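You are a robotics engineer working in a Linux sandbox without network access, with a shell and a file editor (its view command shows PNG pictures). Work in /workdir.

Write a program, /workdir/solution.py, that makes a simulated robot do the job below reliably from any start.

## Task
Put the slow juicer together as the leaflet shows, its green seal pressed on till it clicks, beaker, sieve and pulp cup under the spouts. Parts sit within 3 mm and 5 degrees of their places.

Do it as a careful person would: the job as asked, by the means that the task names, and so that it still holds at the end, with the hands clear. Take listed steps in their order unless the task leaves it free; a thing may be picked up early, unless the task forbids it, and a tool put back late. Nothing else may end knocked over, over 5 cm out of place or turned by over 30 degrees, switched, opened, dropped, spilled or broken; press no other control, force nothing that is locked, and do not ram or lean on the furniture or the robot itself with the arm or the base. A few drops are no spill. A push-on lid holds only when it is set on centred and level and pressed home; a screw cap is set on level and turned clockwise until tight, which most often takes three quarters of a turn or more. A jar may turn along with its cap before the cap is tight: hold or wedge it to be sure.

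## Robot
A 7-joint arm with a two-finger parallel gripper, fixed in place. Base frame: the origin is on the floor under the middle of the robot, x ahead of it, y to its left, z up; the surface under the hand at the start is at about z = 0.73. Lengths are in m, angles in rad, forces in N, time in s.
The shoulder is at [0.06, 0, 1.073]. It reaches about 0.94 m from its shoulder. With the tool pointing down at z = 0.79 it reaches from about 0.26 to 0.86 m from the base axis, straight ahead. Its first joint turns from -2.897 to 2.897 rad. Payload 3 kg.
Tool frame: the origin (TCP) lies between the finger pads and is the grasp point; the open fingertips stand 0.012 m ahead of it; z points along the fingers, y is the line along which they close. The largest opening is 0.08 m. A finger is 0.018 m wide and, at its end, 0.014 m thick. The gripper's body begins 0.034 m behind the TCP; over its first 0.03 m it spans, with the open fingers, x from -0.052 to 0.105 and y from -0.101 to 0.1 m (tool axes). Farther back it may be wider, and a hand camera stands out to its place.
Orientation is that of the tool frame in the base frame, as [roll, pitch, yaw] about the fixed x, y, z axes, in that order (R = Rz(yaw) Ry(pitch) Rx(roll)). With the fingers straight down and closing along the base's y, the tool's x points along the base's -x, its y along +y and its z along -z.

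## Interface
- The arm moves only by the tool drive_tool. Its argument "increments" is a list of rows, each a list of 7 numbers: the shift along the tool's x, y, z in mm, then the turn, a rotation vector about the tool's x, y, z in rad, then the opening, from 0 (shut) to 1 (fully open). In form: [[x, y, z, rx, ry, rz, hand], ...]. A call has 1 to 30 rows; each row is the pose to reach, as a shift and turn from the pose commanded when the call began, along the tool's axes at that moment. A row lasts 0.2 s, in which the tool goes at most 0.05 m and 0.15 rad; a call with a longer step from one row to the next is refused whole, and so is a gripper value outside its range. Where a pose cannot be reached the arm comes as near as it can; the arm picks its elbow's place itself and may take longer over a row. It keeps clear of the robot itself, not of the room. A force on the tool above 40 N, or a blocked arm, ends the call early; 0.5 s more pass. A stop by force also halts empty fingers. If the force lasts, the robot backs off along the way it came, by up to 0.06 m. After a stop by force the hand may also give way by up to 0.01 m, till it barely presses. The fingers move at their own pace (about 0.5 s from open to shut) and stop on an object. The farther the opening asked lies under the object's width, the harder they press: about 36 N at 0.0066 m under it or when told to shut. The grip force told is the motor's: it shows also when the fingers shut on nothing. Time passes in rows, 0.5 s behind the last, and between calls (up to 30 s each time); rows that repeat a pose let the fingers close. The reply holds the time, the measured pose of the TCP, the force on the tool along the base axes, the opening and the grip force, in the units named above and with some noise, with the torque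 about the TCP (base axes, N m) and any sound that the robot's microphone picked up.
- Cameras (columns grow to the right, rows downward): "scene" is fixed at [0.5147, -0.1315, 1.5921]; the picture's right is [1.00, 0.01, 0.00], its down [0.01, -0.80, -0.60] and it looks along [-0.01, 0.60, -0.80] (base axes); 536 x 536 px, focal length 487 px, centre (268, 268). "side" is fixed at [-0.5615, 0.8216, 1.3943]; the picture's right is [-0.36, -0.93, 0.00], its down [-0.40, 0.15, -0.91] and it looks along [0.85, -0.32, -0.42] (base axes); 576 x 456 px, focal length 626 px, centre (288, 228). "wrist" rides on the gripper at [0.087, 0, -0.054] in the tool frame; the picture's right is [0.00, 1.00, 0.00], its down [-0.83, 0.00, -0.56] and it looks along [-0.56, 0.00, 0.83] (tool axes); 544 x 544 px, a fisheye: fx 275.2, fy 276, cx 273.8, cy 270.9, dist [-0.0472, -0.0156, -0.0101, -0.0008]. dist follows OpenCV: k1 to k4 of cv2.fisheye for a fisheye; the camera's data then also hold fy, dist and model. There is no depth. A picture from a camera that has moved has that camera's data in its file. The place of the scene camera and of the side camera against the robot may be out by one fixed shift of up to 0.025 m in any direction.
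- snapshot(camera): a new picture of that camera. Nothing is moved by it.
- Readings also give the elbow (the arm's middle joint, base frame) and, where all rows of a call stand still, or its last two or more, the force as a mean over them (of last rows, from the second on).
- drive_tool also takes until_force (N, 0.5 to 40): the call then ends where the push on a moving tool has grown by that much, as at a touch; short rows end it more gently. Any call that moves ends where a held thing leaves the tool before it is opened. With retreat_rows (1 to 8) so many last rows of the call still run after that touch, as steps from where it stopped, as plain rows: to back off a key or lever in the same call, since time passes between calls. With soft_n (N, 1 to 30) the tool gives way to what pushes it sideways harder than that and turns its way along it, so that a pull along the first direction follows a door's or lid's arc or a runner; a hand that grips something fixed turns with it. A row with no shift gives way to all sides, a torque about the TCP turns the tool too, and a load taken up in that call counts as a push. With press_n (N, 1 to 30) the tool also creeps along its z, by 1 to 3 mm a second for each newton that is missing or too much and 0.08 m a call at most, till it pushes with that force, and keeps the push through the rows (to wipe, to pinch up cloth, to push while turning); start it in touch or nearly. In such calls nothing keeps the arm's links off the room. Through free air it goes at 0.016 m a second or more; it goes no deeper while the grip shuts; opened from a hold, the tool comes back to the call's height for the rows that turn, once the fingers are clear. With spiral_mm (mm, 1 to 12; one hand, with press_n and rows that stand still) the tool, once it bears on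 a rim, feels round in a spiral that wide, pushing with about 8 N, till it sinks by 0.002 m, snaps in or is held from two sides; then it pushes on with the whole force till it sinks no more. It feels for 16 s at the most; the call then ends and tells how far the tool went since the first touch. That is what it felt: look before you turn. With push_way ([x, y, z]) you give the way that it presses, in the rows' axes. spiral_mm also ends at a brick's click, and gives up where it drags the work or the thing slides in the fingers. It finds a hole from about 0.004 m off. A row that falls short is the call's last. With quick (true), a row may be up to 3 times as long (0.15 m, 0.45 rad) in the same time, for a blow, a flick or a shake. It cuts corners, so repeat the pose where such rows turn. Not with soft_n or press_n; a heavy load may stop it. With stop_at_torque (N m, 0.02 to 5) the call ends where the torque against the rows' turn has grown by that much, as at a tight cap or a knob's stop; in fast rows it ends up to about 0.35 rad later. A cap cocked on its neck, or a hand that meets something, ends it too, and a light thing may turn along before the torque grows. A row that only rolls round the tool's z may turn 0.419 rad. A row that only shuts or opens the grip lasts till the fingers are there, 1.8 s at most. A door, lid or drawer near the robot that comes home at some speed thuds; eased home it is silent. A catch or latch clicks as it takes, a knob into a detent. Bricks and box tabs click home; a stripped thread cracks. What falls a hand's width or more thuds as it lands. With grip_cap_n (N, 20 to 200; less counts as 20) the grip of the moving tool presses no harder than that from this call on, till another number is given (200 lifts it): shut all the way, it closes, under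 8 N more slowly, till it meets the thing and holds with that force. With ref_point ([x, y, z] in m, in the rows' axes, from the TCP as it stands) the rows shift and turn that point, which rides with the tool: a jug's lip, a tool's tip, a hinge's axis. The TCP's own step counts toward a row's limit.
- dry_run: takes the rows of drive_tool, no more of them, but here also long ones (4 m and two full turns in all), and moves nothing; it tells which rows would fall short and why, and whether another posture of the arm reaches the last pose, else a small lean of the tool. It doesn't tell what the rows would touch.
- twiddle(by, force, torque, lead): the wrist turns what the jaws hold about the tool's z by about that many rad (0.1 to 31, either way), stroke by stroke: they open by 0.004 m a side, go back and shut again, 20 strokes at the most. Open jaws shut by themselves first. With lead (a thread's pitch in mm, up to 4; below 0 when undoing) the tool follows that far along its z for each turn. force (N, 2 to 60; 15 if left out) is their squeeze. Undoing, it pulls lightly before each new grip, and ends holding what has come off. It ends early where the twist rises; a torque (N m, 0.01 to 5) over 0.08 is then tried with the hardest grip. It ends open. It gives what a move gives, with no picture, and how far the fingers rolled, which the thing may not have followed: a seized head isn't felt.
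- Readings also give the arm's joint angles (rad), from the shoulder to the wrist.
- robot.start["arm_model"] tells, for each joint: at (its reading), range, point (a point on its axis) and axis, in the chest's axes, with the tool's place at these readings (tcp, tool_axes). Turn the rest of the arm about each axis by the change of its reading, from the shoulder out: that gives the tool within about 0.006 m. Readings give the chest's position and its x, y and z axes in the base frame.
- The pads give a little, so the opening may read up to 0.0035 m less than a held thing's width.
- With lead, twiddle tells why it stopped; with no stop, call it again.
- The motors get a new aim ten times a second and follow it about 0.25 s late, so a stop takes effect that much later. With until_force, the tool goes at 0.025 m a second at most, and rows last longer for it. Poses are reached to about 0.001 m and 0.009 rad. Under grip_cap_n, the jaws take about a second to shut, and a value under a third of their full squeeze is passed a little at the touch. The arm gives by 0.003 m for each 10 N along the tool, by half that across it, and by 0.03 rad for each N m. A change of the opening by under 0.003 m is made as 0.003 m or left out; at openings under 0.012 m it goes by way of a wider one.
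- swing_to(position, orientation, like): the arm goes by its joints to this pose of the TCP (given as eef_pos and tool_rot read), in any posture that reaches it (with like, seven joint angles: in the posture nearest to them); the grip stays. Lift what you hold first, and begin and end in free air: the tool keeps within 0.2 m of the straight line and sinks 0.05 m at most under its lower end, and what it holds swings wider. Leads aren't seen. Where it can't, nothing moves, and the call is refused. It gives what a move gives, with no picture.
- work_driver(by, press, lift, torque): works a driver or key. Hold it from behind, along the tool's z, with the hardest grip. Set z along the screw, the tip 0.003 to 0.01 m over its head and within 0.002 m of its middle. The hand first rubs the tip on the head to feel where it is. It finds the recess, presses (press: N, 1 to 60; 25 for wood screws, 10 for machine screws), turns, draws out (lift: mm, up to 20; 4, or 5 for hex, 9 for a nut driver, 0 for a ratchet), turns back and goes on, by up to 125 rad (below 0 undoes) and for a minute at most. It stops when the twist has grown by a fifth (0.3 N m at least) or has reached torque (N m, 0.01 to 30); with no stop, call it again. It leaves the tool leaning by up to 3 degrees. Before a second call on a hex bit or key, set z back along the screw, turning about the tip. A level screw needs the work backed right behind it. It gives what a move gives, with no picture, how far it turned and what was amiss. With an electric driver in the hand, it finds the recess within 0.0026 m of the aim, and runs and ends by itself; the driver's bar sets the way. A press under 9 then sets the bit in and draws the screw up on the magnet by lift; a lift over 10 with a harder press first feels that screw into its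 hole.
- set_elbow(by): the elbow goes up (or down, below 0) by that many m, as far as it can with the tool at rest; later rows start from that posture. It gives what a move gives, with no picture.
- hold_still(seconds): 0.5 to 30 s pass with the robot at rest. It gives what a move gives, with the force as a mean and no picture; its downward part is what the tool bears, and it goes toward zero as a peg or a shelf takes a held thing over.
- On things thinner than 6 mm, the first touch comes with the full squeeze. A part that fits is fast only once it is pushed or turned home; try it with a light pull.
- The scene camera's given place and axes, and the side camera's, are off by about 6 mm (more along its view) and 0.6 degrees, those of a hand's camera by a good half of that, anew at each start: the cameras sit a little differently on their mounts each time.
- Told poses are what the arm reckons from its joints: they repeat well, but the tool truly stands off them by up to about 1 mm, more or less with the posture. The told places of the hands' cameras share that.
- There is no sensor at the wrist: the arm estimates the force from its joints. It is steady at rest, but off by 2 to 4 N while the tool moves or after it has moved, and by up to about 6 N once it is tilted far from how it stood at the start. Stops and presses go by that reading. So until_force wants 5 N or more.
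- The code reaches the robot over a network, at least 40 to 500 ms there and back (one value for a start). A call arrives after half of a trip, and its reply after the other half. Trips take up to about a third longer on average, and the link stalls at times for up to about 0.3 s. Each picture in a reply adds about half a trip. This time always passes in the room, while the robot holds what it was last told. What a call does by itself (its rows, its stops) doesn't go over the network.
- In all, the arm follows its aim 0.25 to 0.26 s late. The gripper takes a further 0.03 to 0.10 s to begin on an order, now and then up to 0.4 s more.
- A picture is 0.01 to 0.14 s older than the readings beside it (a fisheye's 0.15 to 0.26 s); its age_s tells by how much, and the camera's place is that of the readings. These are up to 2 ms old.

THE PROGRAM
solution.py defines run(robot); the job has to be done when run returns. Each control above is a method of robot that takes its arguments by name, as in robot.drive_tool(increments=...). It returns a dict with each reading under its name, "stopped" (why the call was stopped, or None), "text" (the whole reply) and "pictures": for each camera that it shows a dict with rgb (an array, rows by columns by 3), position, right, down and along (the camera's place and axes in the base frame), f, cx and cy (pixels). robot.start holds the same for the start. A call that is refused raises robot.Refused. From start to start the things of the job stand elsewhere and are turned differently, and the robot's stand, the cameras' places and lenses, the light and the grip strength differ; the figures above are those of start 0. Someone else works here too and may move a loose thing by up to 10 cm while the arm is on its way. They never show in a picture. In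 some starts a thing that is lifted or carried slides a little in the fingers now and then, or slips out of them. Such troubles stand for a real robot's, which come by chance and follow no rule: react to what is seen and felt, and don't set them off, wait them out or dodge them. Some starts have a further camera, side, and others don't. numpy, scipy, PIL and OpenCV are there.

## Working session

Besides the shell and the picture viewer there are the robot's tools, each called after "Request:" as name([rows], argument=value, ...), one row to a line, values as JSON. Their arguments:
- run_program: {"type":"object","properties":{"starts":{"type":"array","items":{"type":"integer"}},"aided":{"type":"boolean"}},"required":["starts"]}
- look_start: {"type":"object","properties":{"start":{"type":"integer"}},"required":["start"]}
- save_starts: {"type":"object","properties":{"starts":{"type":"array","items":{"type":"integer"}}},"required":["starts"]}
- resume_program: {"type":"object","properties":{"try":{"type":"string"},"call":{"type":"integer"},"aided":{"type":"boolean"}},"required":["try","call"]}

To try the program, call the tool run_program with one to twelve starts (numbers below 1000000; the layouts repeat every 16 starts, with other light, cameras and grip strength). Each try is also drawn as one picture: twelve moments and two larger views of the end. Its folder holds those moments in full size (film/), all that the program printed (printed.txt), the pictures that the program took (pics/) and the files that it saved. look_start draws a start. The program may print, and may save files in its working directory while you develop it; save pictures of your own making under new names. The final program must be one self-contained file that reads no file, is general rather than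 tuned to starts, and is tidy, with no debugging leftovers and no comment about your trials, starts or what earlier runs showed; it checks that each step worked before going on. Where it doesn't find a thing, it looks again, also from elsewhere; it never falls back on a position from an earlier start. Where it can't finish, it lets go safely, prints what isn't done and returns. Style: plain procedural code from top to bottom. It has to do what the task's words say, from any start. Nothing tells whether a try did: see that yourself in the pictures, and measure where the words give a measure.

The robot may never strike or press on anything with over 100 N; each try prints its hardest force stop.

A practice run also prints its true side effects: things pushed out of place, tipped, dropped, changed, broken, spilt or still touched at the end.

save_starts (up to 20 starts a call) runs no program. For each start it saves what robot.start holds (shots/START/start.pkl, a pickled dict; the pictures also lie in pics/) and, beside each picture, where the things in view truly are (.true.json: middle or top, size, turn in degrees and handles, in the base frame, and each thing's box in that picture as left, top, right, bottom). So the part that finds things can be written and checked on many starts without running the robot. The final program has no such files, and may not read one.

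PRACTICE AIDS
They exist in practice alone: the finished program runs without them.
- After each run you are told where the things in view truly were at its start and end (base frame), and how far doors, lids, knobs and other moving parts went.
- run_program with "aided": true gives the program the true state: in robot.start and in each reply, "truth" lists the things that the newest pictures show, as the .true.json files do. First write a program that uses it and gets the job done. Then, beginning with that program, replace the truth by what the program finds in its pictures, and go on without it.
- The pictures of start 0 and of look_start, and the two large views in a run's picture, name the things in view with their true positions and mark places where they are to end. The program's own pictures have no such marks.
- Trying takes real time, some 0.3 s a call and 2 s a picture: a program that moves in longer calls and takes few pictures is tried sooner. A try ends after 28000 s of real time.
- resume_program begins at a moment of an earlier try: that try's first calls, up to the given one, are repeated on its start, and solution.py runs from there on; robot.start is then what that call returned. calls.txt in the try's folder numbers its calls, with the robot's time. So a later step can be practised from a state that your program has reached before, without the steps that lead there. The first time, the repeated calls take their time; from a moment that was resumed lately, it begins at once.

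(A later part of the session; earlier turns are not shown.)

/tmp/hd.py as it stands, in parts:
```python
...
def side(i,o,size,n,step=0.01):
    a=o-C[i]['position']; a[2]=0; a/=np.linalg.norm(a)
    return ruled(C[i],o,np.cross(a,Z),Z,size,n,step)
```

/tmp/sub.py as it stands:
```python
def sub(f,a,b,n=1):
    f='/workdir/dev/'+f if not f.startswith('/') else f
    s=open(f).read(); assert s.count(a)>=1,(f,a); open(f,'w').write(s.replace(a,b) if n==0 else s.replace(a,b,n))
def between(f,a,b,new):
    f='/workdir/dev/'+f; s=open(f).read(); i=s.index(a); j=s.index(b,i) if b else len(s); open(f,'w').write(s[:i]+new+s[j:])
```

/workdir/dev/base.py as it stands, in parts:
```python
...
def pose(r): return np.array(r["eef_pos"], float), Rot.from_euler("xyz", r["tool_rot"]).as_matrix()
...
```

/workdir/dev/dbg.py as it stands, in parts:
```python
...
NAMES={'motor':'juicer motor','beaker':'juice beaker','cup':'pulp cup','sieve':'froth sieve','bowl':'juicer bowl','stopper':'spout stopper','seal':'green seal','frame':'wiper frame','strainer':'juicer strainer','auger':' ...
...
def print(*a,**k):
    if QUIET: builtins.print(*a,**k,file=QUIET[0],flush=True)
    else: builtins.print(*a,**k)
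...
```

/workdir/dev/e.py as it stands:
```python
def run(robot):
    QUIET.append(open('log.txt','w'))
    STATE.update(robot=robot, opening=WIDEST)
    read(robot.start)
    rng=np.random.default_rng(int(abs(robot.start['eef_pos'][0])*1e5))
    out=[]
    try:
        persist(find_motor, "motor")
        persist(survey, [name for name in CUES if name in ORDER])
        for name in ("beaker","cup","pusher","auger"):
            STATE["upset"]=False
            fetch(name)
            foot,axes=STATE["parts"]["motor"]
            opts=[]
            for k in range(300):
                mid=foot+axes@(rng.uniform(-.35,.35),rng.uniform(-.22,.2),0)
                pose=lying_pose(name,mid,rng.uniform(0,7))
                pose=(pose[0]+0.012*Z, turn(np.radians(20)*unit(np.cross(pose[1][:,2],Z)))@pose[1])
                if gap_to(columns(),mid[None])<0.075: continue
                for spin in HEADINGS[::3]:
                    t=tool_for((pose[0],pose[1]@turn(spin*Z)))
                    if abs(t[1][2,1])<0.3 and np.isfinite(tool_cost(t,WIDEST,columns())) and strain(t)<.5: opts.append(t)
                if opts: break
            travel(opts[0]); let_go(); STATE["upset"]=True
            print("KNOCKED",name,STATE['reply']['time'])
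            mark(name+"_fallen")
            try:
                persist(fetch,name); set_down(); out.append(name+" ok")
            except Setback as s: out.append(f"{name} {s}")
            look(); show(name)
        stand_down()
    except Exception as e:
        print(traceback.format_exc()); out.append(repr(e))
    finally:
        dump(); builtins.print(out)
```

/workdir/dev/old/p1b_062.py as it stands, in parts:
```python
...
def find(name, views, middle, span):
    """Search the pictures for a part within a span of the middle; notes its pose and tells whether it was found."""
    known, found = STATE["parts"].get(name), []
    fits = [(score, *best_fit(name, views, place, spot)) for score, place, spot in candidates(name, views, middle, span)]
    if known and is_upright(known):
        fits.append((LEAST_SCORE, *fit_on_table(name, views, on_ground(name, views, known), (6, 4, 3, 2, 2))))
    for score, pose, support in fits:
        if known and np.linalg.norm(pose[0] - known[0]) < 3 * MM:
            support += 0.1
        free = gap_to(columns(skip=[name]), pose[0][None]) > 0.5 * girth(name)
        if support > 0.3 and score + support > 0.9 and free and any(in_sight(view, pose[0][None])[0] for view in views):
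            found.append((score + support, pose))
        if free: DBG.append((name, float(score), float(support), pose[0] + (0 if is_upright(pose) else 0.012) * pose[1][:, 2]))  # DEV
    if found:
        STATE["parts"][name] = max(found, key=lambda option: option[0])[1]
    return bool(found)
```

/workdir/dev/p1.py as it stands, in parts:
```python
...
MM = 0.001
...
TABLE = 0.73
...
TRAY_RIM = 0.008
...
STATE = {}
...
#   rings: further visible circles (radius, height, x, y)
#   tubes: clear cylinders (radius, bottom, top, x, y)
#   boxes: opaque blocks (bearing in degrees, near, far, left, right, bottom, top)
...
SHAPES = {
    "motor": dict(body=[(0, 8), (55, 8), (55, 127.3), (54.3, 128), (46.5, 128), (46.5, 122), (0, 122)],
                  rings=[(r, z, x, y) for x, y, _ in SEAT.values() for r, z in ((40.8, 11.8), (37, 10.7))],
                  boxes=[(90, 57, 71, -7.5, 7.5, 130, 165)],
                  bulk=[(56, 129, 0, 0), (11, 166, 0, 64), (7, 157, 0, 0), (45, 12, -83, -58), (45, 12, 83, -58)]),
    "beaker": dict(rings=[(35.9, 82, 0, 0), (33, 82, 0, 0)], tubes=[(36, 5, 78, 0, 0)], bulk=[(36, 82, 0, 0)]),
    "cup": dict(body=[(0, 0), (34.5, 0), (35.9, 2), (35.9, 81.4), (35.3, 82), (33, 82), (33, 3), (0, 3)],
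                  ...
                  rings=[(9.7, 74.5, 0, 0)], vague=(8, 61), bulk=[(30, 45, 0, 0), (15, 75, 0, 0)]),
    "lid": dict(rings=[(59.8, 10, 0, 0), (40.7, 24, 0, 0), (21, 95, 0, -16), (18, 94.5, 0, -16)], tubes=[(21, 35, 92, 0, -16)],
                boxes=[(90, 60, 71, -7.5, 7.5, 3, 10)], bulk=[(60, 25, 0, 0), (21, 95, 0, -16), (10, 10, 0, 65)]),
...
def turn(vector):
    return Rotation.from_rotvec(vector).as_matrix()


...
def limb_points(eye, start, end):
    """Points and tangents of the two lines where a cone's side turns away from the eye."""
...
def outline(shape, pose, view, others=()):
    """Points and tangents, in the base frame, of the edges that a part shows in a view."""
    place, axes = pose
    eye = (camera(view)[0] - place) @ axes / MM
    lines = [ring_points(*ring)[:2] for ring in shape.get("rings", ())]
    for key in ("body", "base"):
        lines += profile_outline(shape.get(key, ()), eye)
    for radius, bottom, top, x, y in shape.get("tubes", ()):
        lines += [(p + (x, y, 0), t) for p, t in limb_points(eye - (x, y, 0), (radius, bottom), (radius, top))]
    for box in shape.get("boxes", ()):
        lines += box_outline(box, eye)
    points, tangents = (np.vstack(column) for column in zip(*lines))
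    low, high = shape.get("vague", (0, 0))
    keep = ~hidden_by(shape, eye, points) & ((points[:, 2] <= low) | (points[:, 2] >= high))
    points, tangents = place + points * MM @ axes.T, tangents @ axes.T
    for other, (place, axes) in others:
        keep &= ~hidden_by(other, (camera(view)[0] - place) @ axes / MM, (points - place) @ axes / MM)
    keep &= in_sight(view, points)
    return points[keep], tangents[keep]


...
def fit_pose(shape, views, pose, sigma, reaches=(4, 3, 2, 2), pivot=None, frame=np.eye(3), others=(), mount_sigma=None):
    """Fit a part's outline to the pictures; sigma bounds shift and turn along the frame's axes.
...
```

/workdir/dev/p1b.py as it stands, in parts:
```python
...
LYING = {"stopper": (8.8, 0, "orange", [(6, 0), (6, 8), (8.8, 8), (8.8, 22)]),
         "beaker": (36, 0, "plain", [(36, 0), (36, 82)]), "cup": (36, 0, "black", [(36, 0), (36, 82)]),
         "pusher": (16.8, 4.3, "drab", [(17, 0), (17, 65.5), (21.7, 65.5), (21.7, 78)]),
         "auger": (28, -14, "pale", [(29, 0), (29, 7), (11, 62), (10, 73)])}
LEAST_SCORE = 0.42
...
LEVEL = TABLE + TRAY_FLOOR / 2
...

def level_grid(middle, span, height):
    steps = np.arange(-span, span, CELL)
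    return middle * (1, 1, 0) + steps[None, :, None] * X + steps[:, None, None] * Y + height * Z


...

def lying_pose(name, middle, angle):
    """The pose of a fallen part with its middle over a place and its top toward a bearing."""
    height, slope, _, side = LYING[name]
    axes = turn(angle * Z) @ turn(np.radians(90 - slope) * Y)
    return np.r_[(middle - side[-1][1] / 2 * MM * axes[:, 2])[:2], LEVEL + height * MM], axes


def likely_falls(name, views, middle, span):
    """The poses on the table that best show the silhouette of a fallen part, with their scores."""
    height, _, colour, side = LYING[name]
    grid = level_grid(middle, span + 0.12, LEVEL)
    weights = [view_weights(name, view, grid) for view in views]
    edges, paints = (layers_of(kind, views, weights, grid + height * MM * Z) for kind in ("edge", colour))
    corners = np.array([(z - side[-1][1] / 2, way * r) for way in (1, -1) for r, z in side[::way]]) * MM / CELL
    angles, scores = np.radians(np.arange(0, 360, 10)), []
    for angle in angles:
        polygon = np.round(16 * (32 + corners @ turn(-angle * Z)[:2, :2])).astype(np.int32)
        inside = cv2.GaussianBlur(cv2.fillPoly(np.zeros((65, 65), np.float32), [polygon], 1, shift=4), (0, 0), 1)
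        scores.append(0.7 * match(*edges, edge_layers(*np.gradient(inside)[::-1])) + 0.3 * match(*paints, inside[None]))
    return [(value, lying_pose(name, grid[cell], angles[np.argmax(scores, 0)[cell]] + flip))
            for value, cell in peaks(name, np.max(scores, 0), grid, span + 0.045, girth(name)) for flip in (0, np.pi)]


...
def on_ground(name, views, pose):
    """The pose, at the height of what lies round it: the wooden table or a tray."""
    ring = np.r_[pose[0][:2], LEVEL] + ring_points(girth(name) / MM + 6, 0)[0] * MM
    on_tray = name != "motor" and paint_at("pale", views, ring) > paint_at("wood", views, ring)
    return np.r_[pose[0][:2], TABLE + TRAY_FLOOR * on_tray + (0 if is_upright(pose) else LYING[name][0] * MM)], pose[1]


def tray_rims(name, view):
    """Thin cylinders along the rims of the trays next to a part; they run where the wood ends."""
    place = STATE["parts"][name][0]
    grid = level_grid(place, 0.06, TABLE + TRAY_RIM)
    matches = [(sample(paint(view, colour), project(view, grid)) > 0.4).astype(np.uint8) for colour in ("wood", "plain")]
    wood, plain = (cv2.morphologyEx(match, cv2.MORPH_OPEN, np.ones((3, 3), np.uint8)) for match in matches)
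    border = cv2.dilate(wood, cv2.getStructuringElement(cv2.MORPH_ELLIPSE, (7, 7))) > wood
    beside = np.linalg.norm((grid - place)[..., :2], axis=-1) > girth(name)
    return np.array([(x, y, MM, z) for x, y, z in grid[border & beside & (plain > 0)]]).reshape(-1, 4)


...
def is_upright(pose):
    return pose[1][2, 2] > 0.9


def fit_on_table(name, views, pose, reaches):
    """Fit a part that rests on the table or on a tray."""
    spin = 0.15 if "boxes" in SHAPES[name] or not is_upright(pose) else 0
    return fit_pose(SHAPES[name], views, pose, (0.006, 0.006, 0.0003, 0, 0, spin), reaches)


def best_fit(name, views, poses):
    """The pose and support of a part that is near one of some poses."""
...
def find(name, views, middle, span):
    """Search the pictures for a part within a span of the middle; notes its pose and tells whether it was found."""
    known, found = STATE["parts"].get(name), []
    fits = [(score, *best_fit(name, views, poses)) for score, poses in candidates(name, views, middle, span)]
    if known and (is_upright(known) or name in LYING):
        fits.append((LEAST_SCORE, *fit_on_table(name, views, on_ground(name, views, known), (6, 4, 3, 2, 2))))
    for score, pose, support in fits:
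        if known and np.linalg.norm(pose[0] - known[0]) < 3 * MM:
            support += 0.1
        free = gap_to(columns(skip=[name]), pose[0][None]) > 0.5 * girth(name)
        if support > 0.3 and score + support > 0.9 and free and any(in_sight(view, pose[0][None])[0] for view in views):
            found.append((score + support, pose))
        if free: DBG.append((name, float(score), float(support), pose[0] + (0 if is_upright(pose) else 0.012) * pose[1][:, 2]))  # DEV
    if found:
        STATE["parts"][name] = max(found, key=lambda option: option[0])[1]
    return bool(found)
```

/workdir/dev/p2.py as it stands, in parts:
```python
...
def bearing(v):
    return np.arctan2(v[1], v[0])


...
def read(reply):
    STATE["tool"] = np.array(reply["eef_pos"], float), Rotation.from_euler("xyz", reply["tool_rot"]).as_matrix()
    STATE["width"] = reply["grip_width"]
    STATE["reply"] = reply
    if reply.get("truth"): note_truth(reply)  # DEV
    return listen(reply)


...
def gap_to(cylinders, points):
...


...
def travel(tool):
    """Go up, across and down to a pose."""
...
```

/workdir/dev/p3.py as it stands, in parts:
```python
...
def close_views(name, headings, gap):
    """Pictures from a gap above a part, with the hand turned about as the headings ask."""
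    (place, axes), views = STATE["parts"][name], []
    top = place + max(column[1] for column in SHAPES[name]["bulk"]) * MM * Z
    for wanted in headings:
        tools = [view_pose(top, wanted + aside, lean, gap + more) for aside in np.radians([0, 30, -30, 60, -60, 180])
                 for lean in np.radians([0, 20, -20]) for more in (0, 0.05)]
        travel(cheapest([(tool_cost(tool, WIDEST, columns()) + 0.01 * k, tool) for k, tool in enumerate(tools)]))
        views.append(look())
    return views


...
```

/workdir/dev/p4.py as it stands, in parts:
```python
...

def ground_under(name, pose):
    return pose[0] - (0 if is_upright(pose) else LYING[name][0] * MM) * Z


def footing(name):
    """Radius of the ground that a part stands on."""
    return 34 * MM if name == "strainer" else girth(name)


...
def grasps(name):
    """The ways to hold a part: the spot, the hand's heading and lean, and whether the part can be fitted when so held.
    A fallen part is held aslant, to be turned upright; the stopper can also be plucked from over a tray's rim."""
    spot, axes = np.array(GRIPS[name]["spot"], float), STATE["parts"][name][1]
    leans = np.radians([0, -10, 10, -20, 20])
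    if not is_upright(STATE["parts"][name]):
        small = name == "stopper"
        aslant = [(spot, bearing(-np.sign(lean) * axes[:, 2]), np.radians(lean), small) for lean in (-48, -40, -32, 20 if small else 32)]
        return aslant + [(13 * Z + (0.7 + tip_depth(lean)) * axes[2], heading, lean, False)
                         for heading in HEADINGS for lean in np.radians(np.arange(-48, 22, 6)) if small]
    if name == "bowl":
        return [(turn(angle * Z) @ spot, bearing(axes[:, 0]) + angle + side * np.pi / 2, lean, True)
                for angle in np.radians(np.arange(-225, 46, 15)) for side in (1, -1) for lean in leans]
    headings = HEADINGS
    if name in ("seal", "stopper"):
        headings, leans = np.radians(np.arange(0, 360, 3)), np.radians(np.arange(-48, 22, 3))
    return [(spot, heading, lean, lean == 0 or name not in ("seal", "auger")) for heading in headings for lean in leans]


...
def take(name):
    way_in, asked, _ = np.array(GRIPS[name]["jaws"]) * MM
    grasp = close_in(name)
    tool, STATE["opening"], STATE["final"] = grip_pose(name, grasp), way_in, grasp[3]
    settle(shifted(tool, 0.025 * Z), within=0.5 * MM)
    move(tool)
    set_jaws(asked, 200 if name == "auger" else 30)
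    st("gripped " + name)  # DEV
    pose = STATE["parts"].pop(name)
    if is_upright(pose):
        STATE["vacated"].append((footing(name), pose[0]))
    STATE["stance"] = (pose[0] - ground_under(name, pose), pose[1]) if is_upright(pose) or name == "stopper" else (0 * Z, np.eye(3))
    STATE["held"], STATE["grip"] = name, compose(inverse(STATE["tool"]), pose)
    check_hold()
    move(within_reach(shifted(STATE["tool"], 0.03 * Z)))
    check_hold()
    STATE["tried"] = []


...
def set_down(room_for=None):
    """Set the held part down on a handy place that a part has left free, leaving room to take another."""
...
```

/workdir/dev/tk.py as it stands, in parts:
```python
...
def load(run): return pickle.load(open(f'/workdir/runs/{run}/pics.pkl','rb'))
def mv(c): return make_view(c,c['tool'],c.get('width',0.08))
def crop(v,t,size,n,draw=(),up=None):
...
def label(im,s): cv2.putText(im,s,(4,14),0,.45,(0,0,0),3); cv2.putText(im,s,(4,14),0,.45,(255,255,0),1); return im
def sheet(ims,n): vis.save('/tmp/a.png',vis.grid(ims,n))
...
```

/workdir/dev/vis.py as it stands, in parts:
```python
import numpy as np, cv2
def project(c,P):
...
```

View /tmp/a.png

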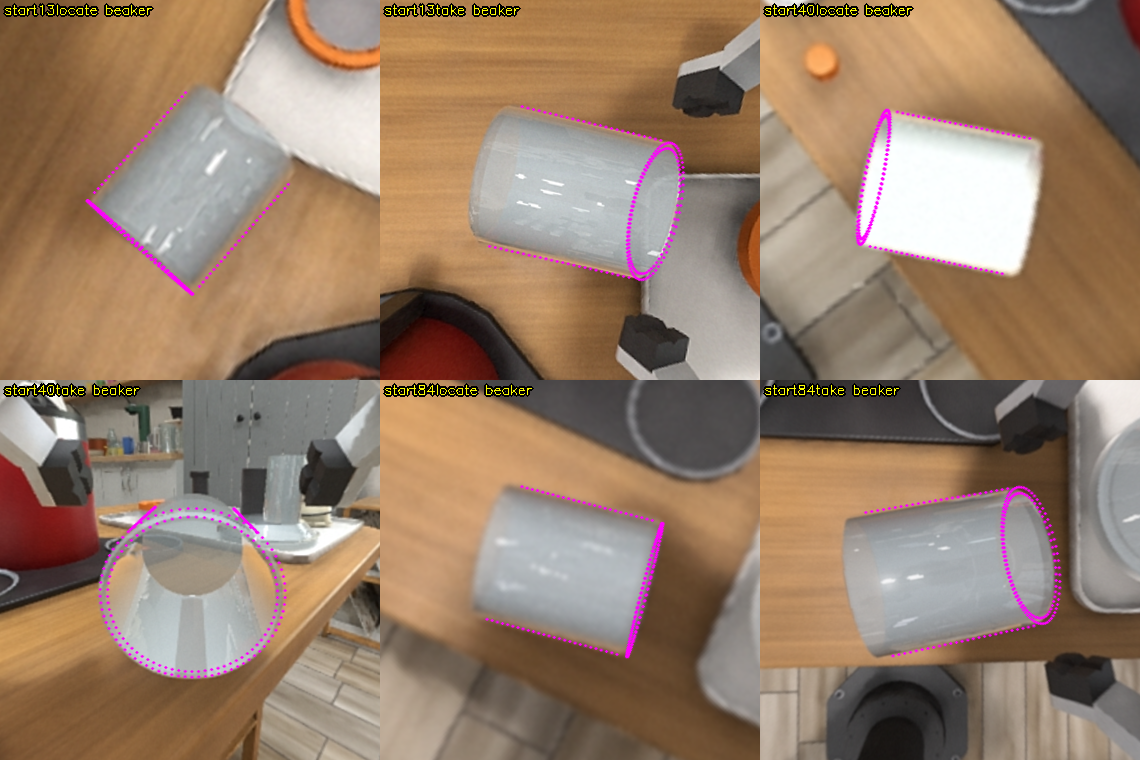

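```bash
cd /workdir; cat > /tmp/ed3.py <<'E'
exec(open('/tmp/sub.py').read())
f='p1.py'
sub(f,'#   tubes: clear cylinders (radius, bottom, top, x, y)','#   tubes: clear walls (bottom radius, bottom, top radius, top, x, y)')
sub(f,'tubes=[(36, 5, 78, 0, 0)]','tubes=[(36, 5, 36, 78, 0, 0)]')
sub(f,'tubes=[(21, 35, 92, 0, -16)]','tubes=[(21, 35, 21, 92, 0, -16)]')
sub(f,'''    for radius, bottom, top, x, y in shape.get("tubes", ()):
        lines += [(p + (x, y, 0), t) for p, t in limb_points(eye - (x, y, 0), (radius, bottom), (radius, top))]''','''    for r0, z0, r1, z1, x, y in shape.get("tubes", ()):
        lines += [(p + (x, y, 0), t) for p, t in limb_points(eye - (x, y, 0), (r0, z0), (r1, z1))]''')
E
python3 /tmp/ed3.py; cat > /tmp/t43.py <<'E'
exec(open('/workdir/dev/tk.py').read())
D=[]
for run in ('064_start13','064_start40','064_start84'):
    P=load(run); seen=set()
    for i,c in enumerate(P):
        T={t['name']:t for t in c['truth'] or []}
        t=T.get('juice beaker')
        if t and c['name'] not in seen and c['name'].endswith('beaker') and t['tilt']>60:
            seen.add(c['name']); D.append((c,mv(c),t))
print(D[0][2])
ang={'13':-149+90,'40':85+90,'84':56-90}
ims=[]
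for r0,r1,rm,h,foot in [(36,36,35.9,36,0),(34,36,35.9,35,0),(33,35,35.9,35,0),(35,35,35.9,35,0),(34,35,35.9,35,0),(34,35,35.9,34.5,0),(34,35,35,35,0),(34,35,35.9,35,33.5),(35,35,35.9,35,34.5)]:
    sh=dict(rings=[(rm,82,0,0),(33,82,0,0)]+([(foot,1,0,0)] if foot else []),tubes=[(r0,5,r1,78,0,0)]); out=[]
    for k,(c,v,t) in enumerate(D):
        STATE['mount']=c['mount']; a=np.radians(list(ang.values())[k//2]); res=[]
        for flip in (0,np.pi):
            p=lying_pose('beaker',np.array(t['centre']),a+flip); p=(np.r_[p[0][:2],TABLE+h*MM],p[1])
            p,s=fit_pose(sh,[v],p,(0.006,0.006,0.002,0.03,0.03,0.15),(7,5,3,2,2)); res.append((s,p))
        out.append(f"{res[0][0]:.2f}/{res[1][0]:.2f} z{(res[0][1][0][2]+.041*res[0][1][1][2,2]-TABLE)*1000:.1f}")
        if foot==34.5: ims.append(crop(v,np.array(t['centre']),0.14,380,[(sh,res[0][1])]))
    print(r0,r1,rm,h,foot,' | '.join(out))
sheet(ims,3)
E
python3 /tmp/t43.py
```

```text
{'name': 'juice beaker', 'centre': [0.599, 0.391, 0.765], 'size': [0.072, 0.072, 0.082], 'yaw': -149.0, 'tilt': 90, 'foot_top_z': [0.715, 0.815]}
36 36 35.9 36 0 0.46/0.62 z35.4 | 0.52/0.37 z35.1 | 0.78/0.65 z36.1 | 0.64/0.42 z34.9 | 0.91/0.56 z37.2 | 0.39/0.39 z33.4
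34 36 35.9 35 0 0.47/0.67 z34.6 | 0.45/0.31 z36.5 | 0.66/0.60 z35.6 | 0.57/0.36 z35.3 | 0.84/0.49 z37.1 | 0.32/0.33 z37.1
33 35 35.9 35 0 0.50/0.70 z34.7 | 0.42/0.31 z39.3 | 0.63/0.56 z34.8 | 0.59/0.36 z34.4 | 0.84/0.54 z36.1 | 0.32/0.27 z38.3
35 35 35.9 35 0 0.48/0.68 z34.5 | 0.50/0.37 z35.8 | 0.63/0.59 z35.6 | 0.52/0.34 z35.2 | 0.85/0.45 z37.2 | 0.41/0.40 z37.1
34 35 35.9 35 0 0.45/0.70 z34.7 | 0.44/0.33 z37.8 | 0.62/0.57 z35.0 | 0.48/0.35 z35.4 | 0.85/0.49 z35.7 | 0.35/0.36 z38.1
34 35 35.9 34.5 0 0.46/0.70 z34.2 | 0.45/0.32 z37.6 | 0.63/0.57 z34.5 | 0.45/0.37 z35.0 | 0.85/0.49 z35.2 | 0.34/0.36 z37.9
34 35 35 35 0 0.50/0.69 z34.8 | 0.49/0.34 z38.6 | 0.64/0.60 z35.0 | 0.53/0.42 z36.6 | 0.85/0.48 z35.7 | 0.39/0.42 z38.7
34 35 35.9 35 33.5 0.44/0.58 z36.8 | 0.42/0.35 z37.5 | 0.51/0.50 z36.4 | 0.43/0.44 z35.7 | 0.68/0.47 z38.0 | 0.36/0.34 z38.2
35 35 35.9 35 34.5 0.45/0.56 z36.6 | 0.44/0.35 z36.4 | 0.54/0.59 z37.0 | 0.54/0.46 z35.7 | 0.75/0.53 z38.6 | 0.41/0.39 z37.6
```

View /tmp/a.png

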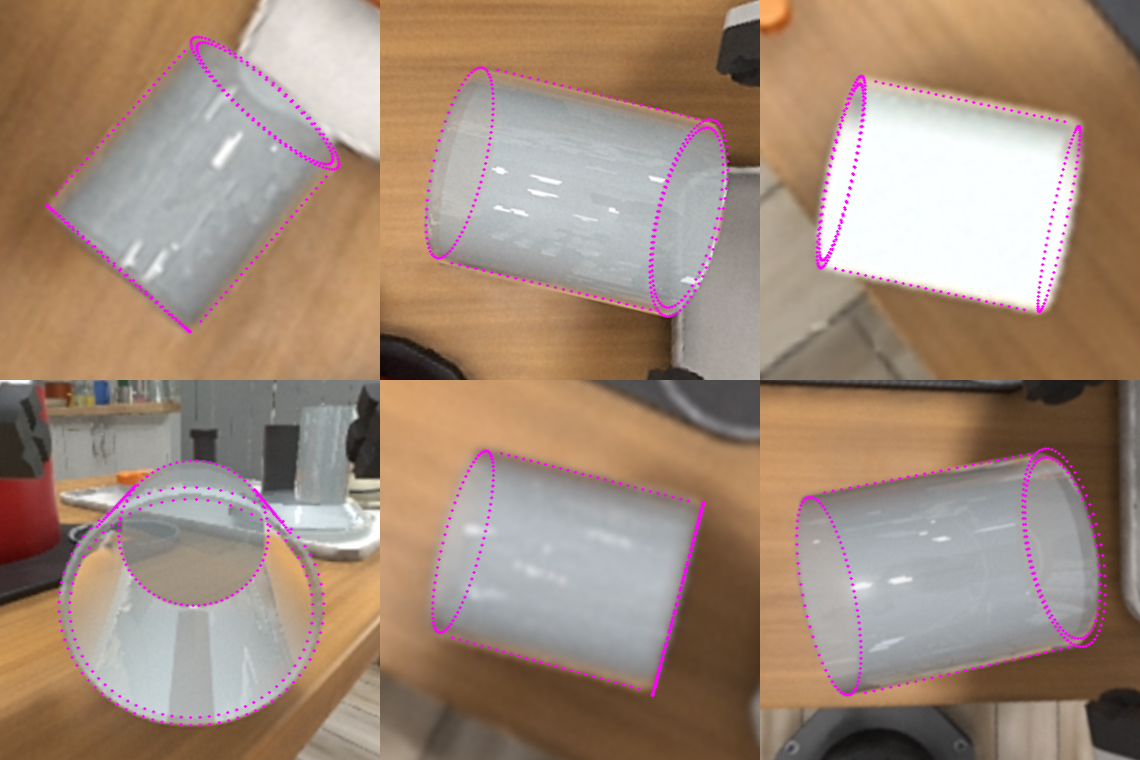

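```bash
cd /workdir; cat > /tmp/ed4.py <<'E'
exec(open('/tmp/sub.py').read())
f='p1.py'
sub(f,'#   tubes: clear walls (bottom radius, bottom, top radius, top, x, y)','#   tubes: clear cylinders (radius, bottom, top, x, y)')
sub(f,'tubes=[(36, 5, 36, 78, 0, 0)]','tubes=[(36, 5, 78, 0, 0)]')
sub(f,'tubes=[(21, 35, 21, 92, 0, -16)]','tubes=[(21, 35, 92, 0, -16)]')
sub(f,'''    for r0, z0, r1, z1, x, y in shape.get("tubes", ()):
        lines += [(p + (x, y, 0), t) for p, t in limb_points(eye - (x, y, 0), (r0, z0), (r1, z1))]''','''    for radius, bottom, top, x, y in shape.get("tubes", ()):
        lines += [(p + (x, y, 0), t) for p, t in limb_points(eye - (x, y, 0), (radius, bottom), (radius, top))]''')
f='p1b.py'
sub(f,'"beaker": (36, 0, "plain"','"beaker": (35.2, 0, "plain"')
sub(f,'"cup": (36, 0, "black"','"cup": (35.2, 0, "black"')
sub(f,'''    spin = 0.15 if "boxes" in SHAPES[name] or not is_upright(pose) else 0
    return fit_pose(SHAPES[name], views, pose, (0.006, 0.006, 0.0003, 0, 0, spin), reaches)
''','''    sigma = (0.006, 0.006, 0.0003, 0, 0, 0.15 * ("boxes" in SHAPES[name]))
    if not is_upright(pose):
        sigma = (0.006, 0.006, 0.0003, 0, 0, 0.15) if name == "stopper" else (0.006, 0.006, 0.001, 0.03, 0.03, 0.15)
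    return fit_pose(SHAPES[name], views, pose, sigma, reaches)
''')
sub(f,'''    if known and (is_upright(known) or name in LYING):
        fits.append((LEAST_SCORE, *fit_on_table(name, views, on_ground(name, views, known), (6, 4, 3, 2, 2))))
''','''    if known and is_upright(known):
        fits.append((LEAST_SCORE, *fit_on_table(name, views, on_ground(name, views, known), (6, 4, 3, 2, 2))))
    elif known and name in LYING:
        over, angle = known[0] + LYING[name][3][-1][1] / 2 * MM * known[1][:, 2], bearing(known[1][:, 2])
        fits += [(0.55, *best_fit(name, views, [lying_pose(name, over, angle + flip)])) for flip in (0, np.pi)]
''')
f='p4.py'
sub(f,'''        aslant = [(spot, bearing(-np.sign(lean) * axes[:, 2]), np.radians(lean), small) for lean in (-48, -40, -32, 20 if small else 32)]
''','''        aslant = [(spot, bearing(-np.sign(lean) * axes[:, 2]), lean, small)
                  for lean in np.radians((-48, -40, -32, 20) if small else (-52, -46, 32))]
''')
sub(f,'''    if is_upright(pose):
        STATE["vacated"].append((footing(name), pose[0]))
''','''    if is_upright(pose) or gap_to(STATE["rims"], ground_under(name, pose)[None]) > footing(name):
        STATE["vacated"].append((footing(name), ground_under(name, pose)))
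''')
sub(f,'''def ground_under(name, pose):
    return pose[0] - (0 if is_upright(pose) else LYING[name][0] * MM) * Z
''','''def ground_under(name, pose):
    """The place on the table or tray under the middle of a part."""
    if is_upright(pose):
        return pose[0]
    return np.r_[middle_of(name, pose)[:2], pose[0][2] - LYING[name][0] * MM]
''')
f='p1b.py'
sub(f,'''def lying_pose(''','''def middle_of(name, pose):
    return pose[0] + height_of(name) / 2 * pose[1][:, 2]


def lying_pose(''')
sub(f,'''def level_grid(''','''def height_of(name):
    return max(column[1] for column in SHAPES[name]["bulk"]) * MM


def level_grid(''')
sub(f,'''    height, slope, _, side = LYING[name]
    axes = turn(angle * Z) @ turn(np.radians(90 - slope) * Y)
    return np.r_[(middle - side[-1][1] / 2 * MM * axes[:, 2])[:2], LEVEL + height * MM], axes''','''    height, slope = LYING[name][:2]
    axes = turn(angle * Z) @ turn(np.radians(90 - slope) * Y)
    return np.r_[(middle - height_of(name) / 2 * axes[:, 2])[:2], LEVEL + height * MM], axes''')
sub(f,'''        over, angle = known[0] + LYING[name][3][-1][1] / 2 * MM * known[1][:, 2], bearing(known[1][:, 2])
        fits += [(0.55, *best_fit(name, views, [lying_pose(name, over, angle + flip)])) for flip in (0, np.pi)]
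''','''        for end in (1, -1):
            fits.append((0.55, *best_fit(name, views, [lying_pose(name, middle_of(name, known), bearing(end * known[1][:, 2]))])))
''')
sub(f,'(z - side[-1][1] / 2, way * r)','(z - height_of(name) / MM / 2, way * r)')
sub(f,'''    place = STATE["parts"][name][0]
    grid = level_grid(place, 0.06, TABLE + TRAY_RIM)''','''    place = middle_of(name, STATE["parts"][name])
    grid = level_grid(place, 0.06, TABLE + TRAY_RIM)''')
sub('p3.py','''    top = place + max(column[1] for column in SHAPES[name]["bulk"]) * MM * Z
''','''    top = place + height_of(name) * Z
''')
sub('p3.py','''    (place, axes), views = STATE["parts"][name], []
    top = place + height_of(name) * Z
''','''    top, views = STATE["parts"][name][0] + height_of(name) * Z, []
''')
f='e_fall.py'
sub(f,'for name in ("beaker","cup","pusher","auger"):','for name in np.roll(["beaker","cup","pusher","auger"],-rng.integers(4)).tolist():')
sub(f,'''            travel(opts[0])''','''            if not opts: set_down(); continue
            travel(opts[0])''')
sub(f,'''            except Setback as s: out.append(f"{name} {s}")''','''            except Setback as s:
                out.append(f"{name} {s}")
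                if STATE["held"]: break''')
sub(f,'<0.075: continue','<0.06: continue')
E
python3 /tmp/ed4.py; cp dev/e_fall.py dev/e.py; ./mk.sh
```

```text
(no output)
```

Request:
run_program(starts=[13,40,84,14], aided=true)

```text
start 13: the program ran to its end; ended at 323 s after 141 calls; force stops 0; side effects: none; picture: runs/065_start13/film.png
truly, at the start (base frame, m): juicer motor middle [0.427, 0.357, 0.812], turned -45.0 degrees; juicer bowl middle [0.147, 0.486, 0.774], turned -45.0 degrees; wiper frame middle [0.207, 0.606, 0.762], turned -45.0 degrees; juicer strainer middle [0.322, 0.54, 0.765], turned -45.0 degrees; auger middle [0.581, 0.021, 0.771], turned -45.0 degrees; chute lid middle [0.5, 0.123, 0.781], turned -45.0 degrees; fruit pusher middle [0.713, 0.153, 0.773], turned -172.0 degrees; spout stopper middle [0.181, 0.346, 0.745], turned 173.0 degrees; juice beaker middle [0.568, 0.224, 0.775], turned -45.0 degrees; pulp cup middle [0.646, 0.093, 0.775], turned -147.0 degrees; froth sieve middle [0.67, 0.27, 0.747], turned 41.0 degrees; green seal middle [0.346, 0.717, 0.734], turned 33.0 degrees; left draining tray middle [0.224, 0.532, 0.736], turned -45.0 degrees; right draining tray middle [0.603, 0.153, 0.736], turned -45.0 degrees; juicer leaflet middle [0.761, 0.651, 1.033], turned -46.0 degrees
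truly, at the end (base frame, m): juicer motor middle [0.427, 0.357, 0.812], turned -45.0 degrees; juicer bowl middle [0.147, 0.486, 0.774], turned -45.0 degrees; wiper frame middle [0.207, 0.606, 0.762], turned -45.0 degrees; juicer strainer middle [0.322, 0.54, 0.765], turned -45.0 degrees; auger middle [0.581, 0.02, 0.771], turned -45.0 degrees; chute lid middle [0.5, 0.123, 0.781], turned -45.0 degrees; fruit pusher middle [0.721, 0.149, 0.774], turned -165.0 degrees; spout stopper middle [0.181, 0.346, 0.745], turned 173.0 degrees; juice beaker middle [0.568, 0.224, 0.775], turned -45.0 degrees; pulp cup middle [0.649, 0.092, 0.775], turned -89.0 degrees; froth sieve middle [0.67, 0.27, 0.747], turned 41.0 degrees; green seal middle [0.346, 0.717, 0.734], turned 33.0 degrees; right draining tray middle [0.603, 0.153, 0.736], turned -45.0 degrees
['cup ok', "Setback('it slipped from the fingers')"]

start 40: the program ran to its end; ended at 141 s after 61 calls; force stops 0; side effects: sj beaker is still touched; picture: runs/065_start40/film.png
truly, at the start (base frame, m): juicer motor middle [0.534, 0.392, 0.812], turned -45.0 degrees; juicer bowl middle [0.253, 0.521, 0.774], turned -45.0 degrees; wiper frame middle [0.313, 0.641, 0.762], turned -45.0 degrees; juicer strainer middle [0.429, 0.576, 0.765], turned -45.0 degrees; auger middle [0.687, 0.056, 0.771], turned -45.0 degrees; chute lid middle [0.606, 0.159, 0.781], turned -45.0 degrees; fruit pusher middle [0.849, 0.212, 0.773], turned -45.0 degrees; spout stopper middle [0.322, 0.333, 0.741], turned 51.0 degrees; juice beaker middle [0.674, 0.26, 0.775], turned -45.0 degrees; pulp cup middle [0.752, 0.117, 0.775], turned 24.0 degrees; froth sieve middle [0.778, 0.293, 0.747], turned -45.0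 degrees; green seal middle [0.39, 0.727, 0.738], turned -9.0 degrees; left draining tray middle [0.33, 0.568, 0.736], turned -45.0 degrees
truly, at the end (base frame, m): juicer motor middle [0.534, 0.392, 0.812], turned -45.0 degrees; juicer bowl middle [0.253, 0.521, 0.774], turned -45.0 degrees; wiper frame middle [0.313, 0.641, 0.762], turned -45.0 degrees; juicer strainer middle [0.429, 0.576, 0.765], turned -45.0 degrees; auger middle [0.687, 0.056, 0.771], turned -45.0 degrees; chute lid middle [0.606, 0.159, 0.781], turned -45.0 degrees; fruit pusher middle [0.849, 0.212, 0.773], turned -45.0 degrees; spout stopper middle [0.322, 0.333, 0.741], turned 51.0 degrees; juice beaker middle [0.501, 0.232, 0.967], turned 113.0 degrees; pulp cup middle [0.752, 0.117, 0.775], turned 24.0 degrees; froth sieve middle [0.778, 0.293, 0.747], turned -45.0 degrees; green seal middle [0.39, 0.727, 0.738], turned -9.0 degrees; right draining tray middle [0.709, 0.189, 0.736], turned -45.0 degrees
["Setback('the arm fell short')"]

start 84: the program ran to its end; ended at 572 s after 253 calls; force stops 0; side effects: none; picture: runs/065_start84/film.png
truly, at the start (base frame, m): juicer motor middle [0.498, 0.427, 0.812], turned -45.0 degrees; juicer bowl middle [0.217, 0.556, 0.774], turned -45.0 degrees; wiper frame middle [0.278, 0.677, 0.762], turned -45.0 degrees; juicer strainer middle [0.393, 0.611, 0.765], turned -45.0 degrees; auger middle [0.651, 0.091, 0.771], turned -45.0 degrees; chute lid middle [0.57, 0.194, 0.781], turned -45.0 degrees; fruit pusher middle [0.813, 0.247, 0.773], turned -45.0 degrees; spout stopper middle [0.252, 0.428, 0.745], turned -93.0 degrees; juice beaker middle [0.639, 0.295, 0.775], turned -45.0 degrees; pulp cup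 middle [0.703, 0.161, 0.775], turned -140.0 degrees; froth sieve middle [0.742, 0.328, 0.747], turned -45.0 degrees; green seal middle [0.438, 0.783, 0.734], turned -138.0 degrees; left draining tray middle [0.295, 0.603, 0.736], turned -45.0 degrees
truly, at the end (base frame, m): juicer motor middle [0.498, 0.427, 0.812], turned -45.0 degrees; juicer bowl middle [0.217, 0.556, 0.774], turned -45.0 degrees; wiper frame middle [0.278, 0.677, 0.762], turned -45.0 degrees; juicer strainer middle [0.393, 0.611, 0.765], turned -45.0 degrees; auger middle [0.639, 0.295, 0.771], turned -75.0 degrees; chute lid middle [0.571, 0.195, 0.781], turned -45.0 degrees; fruit pusher middle [0.744, 0.439, 0.754], turned 128.0 degrees; spout stopper middle [0.252, 0.428, 0.745], turned -93.0 degrees; juice beaker middle [0.449, 0.266, 0.766], turned 32.0 degrees; pulp cup middle [0.297, 0.341, 0.766], turned 92.0 degrees; froth sieve middle [0.742, 0.328, 0.747], turned -45.0 degrees; green seal middle [0.438, 0.783, 0.734], turned -138.0 degrees; right draining tray middle [0.674, 0.224, 0.736], turned -45.0 degrees
['beaker there is no room for the hand', 'cup there is no room for the hand', 'pusher there is no room for the hand']

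start 14: the program ran to its end; ended at 507 s after 223 calls; force stops 0; side effects: none; picture: runs/065_start14/film.png
truly, at the start (base frame, m): juicer motor middle [0.427, 0.286, 0.812], turned -45.0 degrees; juicer bowl middle [0.147, 0.415, 0.774], turned -45.0 degrees; wiper frame middle [0.207, 0.535, 0.762], turned -45.0 degrees; juicer strainer middle [0.322, 0.47, 0.765], turned -45.0 degrees; auger middle [0.581, -0.05, 0.771], turned -45.0 degrees; chute lid middle [0.5, 0.053, 0.781], turned -45.0 degrees; fruit pusher middle [0.757, 0.11, 0.773], turned -25.0 degrees; spout stopper middle [0.187, 0.302, 0.745], turned -26.0 degrees; juice beaker middle [0.568, 0.153, 0.775], turned -45.0 degrees; pulp cup middle [0.65, 0.021, 0.775], turned 61.0 degrees; froth sieve middle [0.672, 0.187, 0.747], turned -45.0 degrees; green seal middle [0.432, 0.636, 0.734], turned -147.0 degrees; right draining tray middle [0.603, 0.083, 0.736], turned -45.0 degrees
truly, at the end (base frame, m): juicer motor middle [0.427, 0.286, 0.812], turned -45.0 degrees; juicer bowl middle [0.147, 0.415, 0.774], turned -45.0 degrees; wiper frame middle [0.207, 0.535, 0.762], turned -45.0 degrees; juicer strainer middle [0.322, 0.47, 0.765], turned -45.0 degrees; auger middle [0.65, 0.02, 0.771], turned -5.0 degrees; chute lid middle [0.5, 0.053, 0.781], turned -45.0 degrees; fruit pusher middle [0.597, 0.383, 0.75], turned -140.0 degrees; spout stopper middle [0.187, 0.302, 0.745], turned -26.0 degrees; juice beaker middle [0.568, 0.153, 0.775], turned -102.0 degrees; pulp cup middle [0.355, 0.056, 0.766], turned -1.0 degrees; froth sieve middle [0.672, 0.187, 0.747], turned -45.0 degrees; green seal middle [0.432, 0.636, 0.734], turned -147.0 degrees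; right draining tray middle [0.603, 0.083, 0.736], turned -45.0 degrees
truly, parts that move: coffee mill drawer slides from 0 (shut) to 70 (open) mm: -0 at the start, -0 to -0 on the way, -0 at the end
['beaker ok', 'cup the hand met something', 'pusher the arm fell short']
```

```bash
cd /workdir; for r in runs/065*; do echo == $r; grep -E "KNOCKED|^[a-z]+: |LYING|set down|gripped|truth|MET|stop " $r/log.txt | sed 's/  */ /g; s/\[ /[/g; s/, /,/g; s/ p \[.*\] w/ w/' | cut -c1-170 | uniq | head -50; done
```

```text
== runs/065_start13
 gripped cup t 121.3 w 0.0713 30.9
KNOCKED cup 144.2
 LOCATE cup True [-54. 70. -14.] err [-16.8 37.9 50. ] LYING [(0.54,0.24),(0.67,0.92),(0.67,0.96),(0.55,0.29),(0.55,0.28)]
 take cup [0. 0. 78.] [114. 32.] False err [-17.4 37.6 49.8] LYING [(0.55,0.78),(0.55,0.77)]
 MET t 168.4 w 0.08 0.1
cup: the hand met something.
 LOCATE cup True [42. -72. 0.] err [17.3 -38. 50. ] LYING [(0.57,0.32),(0.69,0.93),(0.69,0.91),(0.55,0.93),(0.55,0.91)]
 take cup [0. 0. 78.] [113. -46.] False err [16.8 -37.9 50.7] LYING [(0.55,0.93),(0.55,0.77),(0.45,0.35),(0.45,0.34),(0.55,0.92),(0.55,0.77)]
 gripped cup t 199.2 w 0.0716 30.4
 stop 203.5 stopped in row 4: the held thing left the tool; the commanded pose is now the measured one [0.2743,0.2456,0.903] [2.0,-0.2,0.6]
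cup: it slipped from the fingers.
 LOCATE cup True [-20. 40. -138.] err [18.9 -37.2 49.8] LYING [(0.53,0.33),(0.43,0.31),(0.69,0.84),(0.69,0.8),(0.42,0.4),(0.42,0.4),(0.55,0.4),(0.55,0.34)]
 take cup [0. 0. 78.] [117. -46.] False err [18.8 -37.5 50.6] LYING [(0.55,0.94),(0.55,0.81),(0.44,0.17),(0.44,0.21),(0.55,0.96),(0.55,0.8)]
 gripped cup t 235.3 w 0.0713 31.3
 set down cup high by -0.1 t 256.3 w 0.0713 30.7
 gripped cup t 277.1 w 0.0713 30.8
 set down cup high by -0.1 t 291.3 w 0.0713 30.9
 truth cup ([0.649,0.092,0.775],-89.0,0,[0.734,0.816])
 gripped pusher t 318.5 w 0.0428 31.1
 stop 322.8 stopped in row 4: the held thing left the tool; the commanded pose is now the measured one [0.7127,0.1509,0.9517] [0.8,-0.9,0.5]
== runs/065_start14
 gripped beaker t 109.3 w 0.0712 31.9
KNOCKED beaker 132.8
 LOCATE beaker True [14. -166. -10.] err [-46. -127.6 52.2] LYING [(0.45,0.3),(0.68,0.72),(0.68,0.53),(0.57,0.84),(0.57,0.39),(0.55,0.14),(0.55,0.15)]
beaker: there is no room for the hand.
 LOCATE beaker True [22. 158. -4.] err [-23.9 30.3 48.2] LYING [(0.47,0.42),(0.77,0.6),(0.77,0.94),(0.59,0.3),(0.59,0.3),(0.52,0.4),(0.52,0.33),(0.55,0.37),(0.55,0.31)]
 take beaker [0. 0. 78.] [-51. -46.] False err [-24.9 31.4 51.9] LYING [(0.51,0.18),(0.51,0.17),(0.44,0.07),(0.44,0.28),(0.55,0.35),(0.55,0.29)]
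 gripped beaker t 172.1 w 0.0706 32.4
 set down beaker high by 1.2 t 193.0 w 0.0706 31.8
 gripped beaker t 215.4 w 0.0711 31.8
 set down beaker high by 0.1 t 228.8 w 0.0711 32.2
 truth beaker ([0.568,0.153,0.775],-102.0,0,[0.734,0.816])
 gripped cup t 253.3 w 0.0716 32.0
KNOCKED cup 278.4
 LOCATE cup True [-5. -15. -14.] err [4.2 40.2 50.1] LYING [(0.49,0.22),(0.59,0.77),(0.59,0.81),(0.47,0.38),(0.47,0.39),(0.46,0.38),(0.46,0.38),(0.55,0.36),(0.55,0.36)]
 MET t 299.6 w 0.0801 0.0
cup: the hand met something.
 take cup [0. 0. 78.] [86. 32.] False err [3.6 43.4 50.6] LYING [(0.55,0.74),(0.55,0.67)]
 MET t 324.5 w 0.0801 0.2
cup: the hand met something.
 take cup [0. 0. 78.] [86. 32.] False err [2.8 39.7 50.7] LYING [(0.42,0.26),(0.42,0.2),(0.55,0.79),(0.55,0.68)]
 MET t 349.7 w 0.0801 0.0
cup: the hand met something.
 take cup [0. 0. 78.] [87. 32.] False err [2.5 40. 50.5] LYING [(0.42,0.3),(0.42,0.27),(0.55,0.78),(0.55,0.68)]
 MET t 374.3 w 0.0801 0.0
cup: the hand met something.
 take cup [0. 0. 78.] [87. 32.] False err [2.3 40.1 50.2] LYING [(0.43,0.27),(0.43,0.22),(0.55,0.77),(0.55,0.7)]
 MET t 398.6 w 0.0801 0.1
cup: the hand met something.
 truth cup ([0.355,0.056,0.766],-1.0,91,[0.715,0.816])
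 gripped pusher t 421.9 w 0.0428 32.5
KNOCKED pusher 445.0
torque: [-0.09,-0.17,-0.16]
pusher: the arm fell short.
torque: [-0.07,0.01,-0.21]
elbow: [0
pusher: the arm fell short.
torque: [-0.21,-0.13,-0.22]
elbow: 
pusher: the arm fell short.
torque: [0.08,-0.08,-0.26]
elbow: 
pusher: the arm fell short.
torque: [-0.14,-0.24,-0.25]
pusher: the arm fell short.
 truth pusher ([0.597,0.383,0.75],-140.0,86,[0.717,0.782])
 gripped auger t 480.1 w 0.0194 32.5
 set down auger high by -0.0 t 495.0 w 0.0194 32.1
== runs/065_start40
 gripped beaker t 125.8 w 0.0713 26.0
torque: [0.2,-0.24,0.02]
elbow: 
== runs/065_start84
 gripped beaker t 112.2 w 0.0712 24.6
KNOCKED beaker 134.5
 LOCATE beaker True [-35. 110. -14.] err [-21.8 35.2 49.3] LYING [(0.48,0.31),(0.7,0.54),(0.7,0.89),(0.59,0.49),(0.59,0.33),(0.58,0.56),(0.58,0.35),(0.55,0.17),(0.55,0.27
 gripped lid t 160.9 w 0.0419 25.2
beaker: there is no room for the hand.
 set down lid high by 0.1 t 177.8 w 0.0419 24.9
 LOCATE beaker True [42. -68. 4.] err [19.9 -33.1 53.2] LYING [(0.5,0.36),(0.84,0.95),(0.84,0.67),(0.59,0.81),(0.59,0.36),(0.56,0.4),(0.56,0.73),(0.55,0.67),(0.55,0.95)]
beaker: there is no room for the hand.
 LOCATE beaker True [-40. 68. -4.] err [-20.6 35. 49.3] LYING [(0.52,0.38),(0.77,0.72),(0.77,0.94),(0.58,0.41),(0.58,0.37),(0.55,0.66),(0.55,0.37),(0.55,0.72),(0.55,0.94)
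 gripped lid t 219.1 w 0.0406 25.2
beaker: there is no room for the hand.
 set down lid high by -0.4 t 236.8 w 0.0406 24.5
 LOCATE beaker True [41. -68. 4.] err [19.9 -33.1 53.2] LYING [(0.5,0.4),(0.84,0.95),(0.84,0.69),(0.57,0.8),(0.57,0.35),(0.56,0.82),(0.56,0.28),(0.55,0.69),(0.55,0.95)]
beaker: there is no room for the hand.
 LOCATE beaker True [-41. 68. -4.] err [-20.7 34.8 49.3] LYING [(0.51,0.38),(0.77,0.71),(0.77,0.91),(0.57,0.4),(0.57,0.38),(0.56,0.68),(0.56,0.37),(0.55,0.7),(0.55,0.89)]
 gripped lid t 277.9 w 0.0406 25.5
beaker: there is no room for the hand.
 set down lid high by -0.3 t 296.5 w 0.0406 25.3
 truth beaker ([0.449,0.266,0.766],32.0,90,[0.716,0.816])
 gripped cup t 323.5 w 0.0707 25.3
KNOCKED cup 348.6
 LOCATE beaker True [39. -67. 4.] err [18.4 -32.3 53. ] LYING [(0.44,0.3),(0.66,0.68),(0.66,0.61),(0.57,0.31),(0.53,0.77),(0.53,0.22),(0.55,0.62),(0.55,0.69)]
 LOCATE cup True [-24. 20. -14.] err [40.6 2.5 42.2] LYING [(0.54,0.18),(0.68,0.61),(0.68,0.69),(0.44,0.37),(0.44,0.32),(0.55,0.09),(0.55,0.09)]
 take cup [0. 0. 78.] [-0. 32.] False err [-38.7 1.5 41.4] LYING [(0.43,0.22),(0.43,0.26),(0.55,0.26),(0.55,0.65)]
cup: there is no room for the hand.
 truth cup ([0.297,0.341,0.766],92.0,91,[0.723,0.808])
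 gripped pusher t 444.7 w 0.0426 28.7
KNOCKED pusher 471.0
 LOCATE pusher True [-1. 1. -14.] err [32.9 23.9 25.7] LYING [(0.5,0.44),(0.5,0.49),(0.48,0.38),(0.48,0.33),(0.47,0.29),(0.47,0.3),(0.55,0.52),(0.55,0.34)]
pusher: there is no room for the hand.
 truth pusher ([0.744,0.439,0.754],128.0,78,[0.721,0.787])
 gripped auger t 544.1 w 0.0192 42.1
 set down auger high by 0.0 t 559.4 w 0.0192 41.7
```

```bash
cd /workdir; cat > /tmp/t44.py <<'E'
exec(open('/workdir/dev/tk.py').read())
ims=[]
for run in ('065_start13','065_start14','065_start84'):
    P=load(run); last=None
    for i,c in enumerate(P):
        T={t['name']:t for t in c['truth'] or []}
        for n in ('cup','pusher'):
            t=T.get(NAMES[n])
            if t and t['tilt']>60 and c['name'].endswith(n) and (last is None or np.linalg.norm(c['tool'][0]-last)>.02) and t['centre'][2]<.8:
                last=c['tool'][0]; STATE['mount']=c['mount']; v=mv(c)
                im=crop(v,np.array(t['centre']),0.16,280); im=(255*(im/255.)**.6).astype(np.uint8)
                ims.append(label(im,run[4:]+c['name']))
sheet(ims[:16],4)
E
python3 /tmp/t44.py; grep -A3 SHORT runs/065_start14/log.txt | head -8 | cut -c1-200; grep -A8 SHORT runs/065_start40/log.txt | head -10 | cut -c1-200;
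```

```text
SHORT [0.5864 0.3912 1.0522] [0.575  0.4046 1.08  ] time: 449.6
eef_pos: [0.5864, 0.3912, 1.0522]
tool_rot: [2.976, -0.295, -2.892]
contact_force: [-1.7, 0.2, -0.2]
--
SHORT [0.587  0.3892 1.0586] [0.575  0.4046 1.08  ] time: 451.6
eef_pos: [0.587, 0.3892, 1.0586]
tool_rot: [2.976, -0.297, -2.892]
SHORT [0.4708 0.2155 0.9804] [0.4391 0.2012 0.8884] time: 140.6
eef_pos: [0.4708, 0.2155, 0.9804]
tool_rot: [-2.681, -1.175, -0.007]
contact_force: [0.4, 1.1, -1.2]
torque: [0.2, -0.24, 0.02]
grip_width: 0.0713
grip_force: 25.9
joint angles: [-1.475, 1.447, 1.471, 2.822, -2.857, 0.853, -1.499]
elbow: 
```

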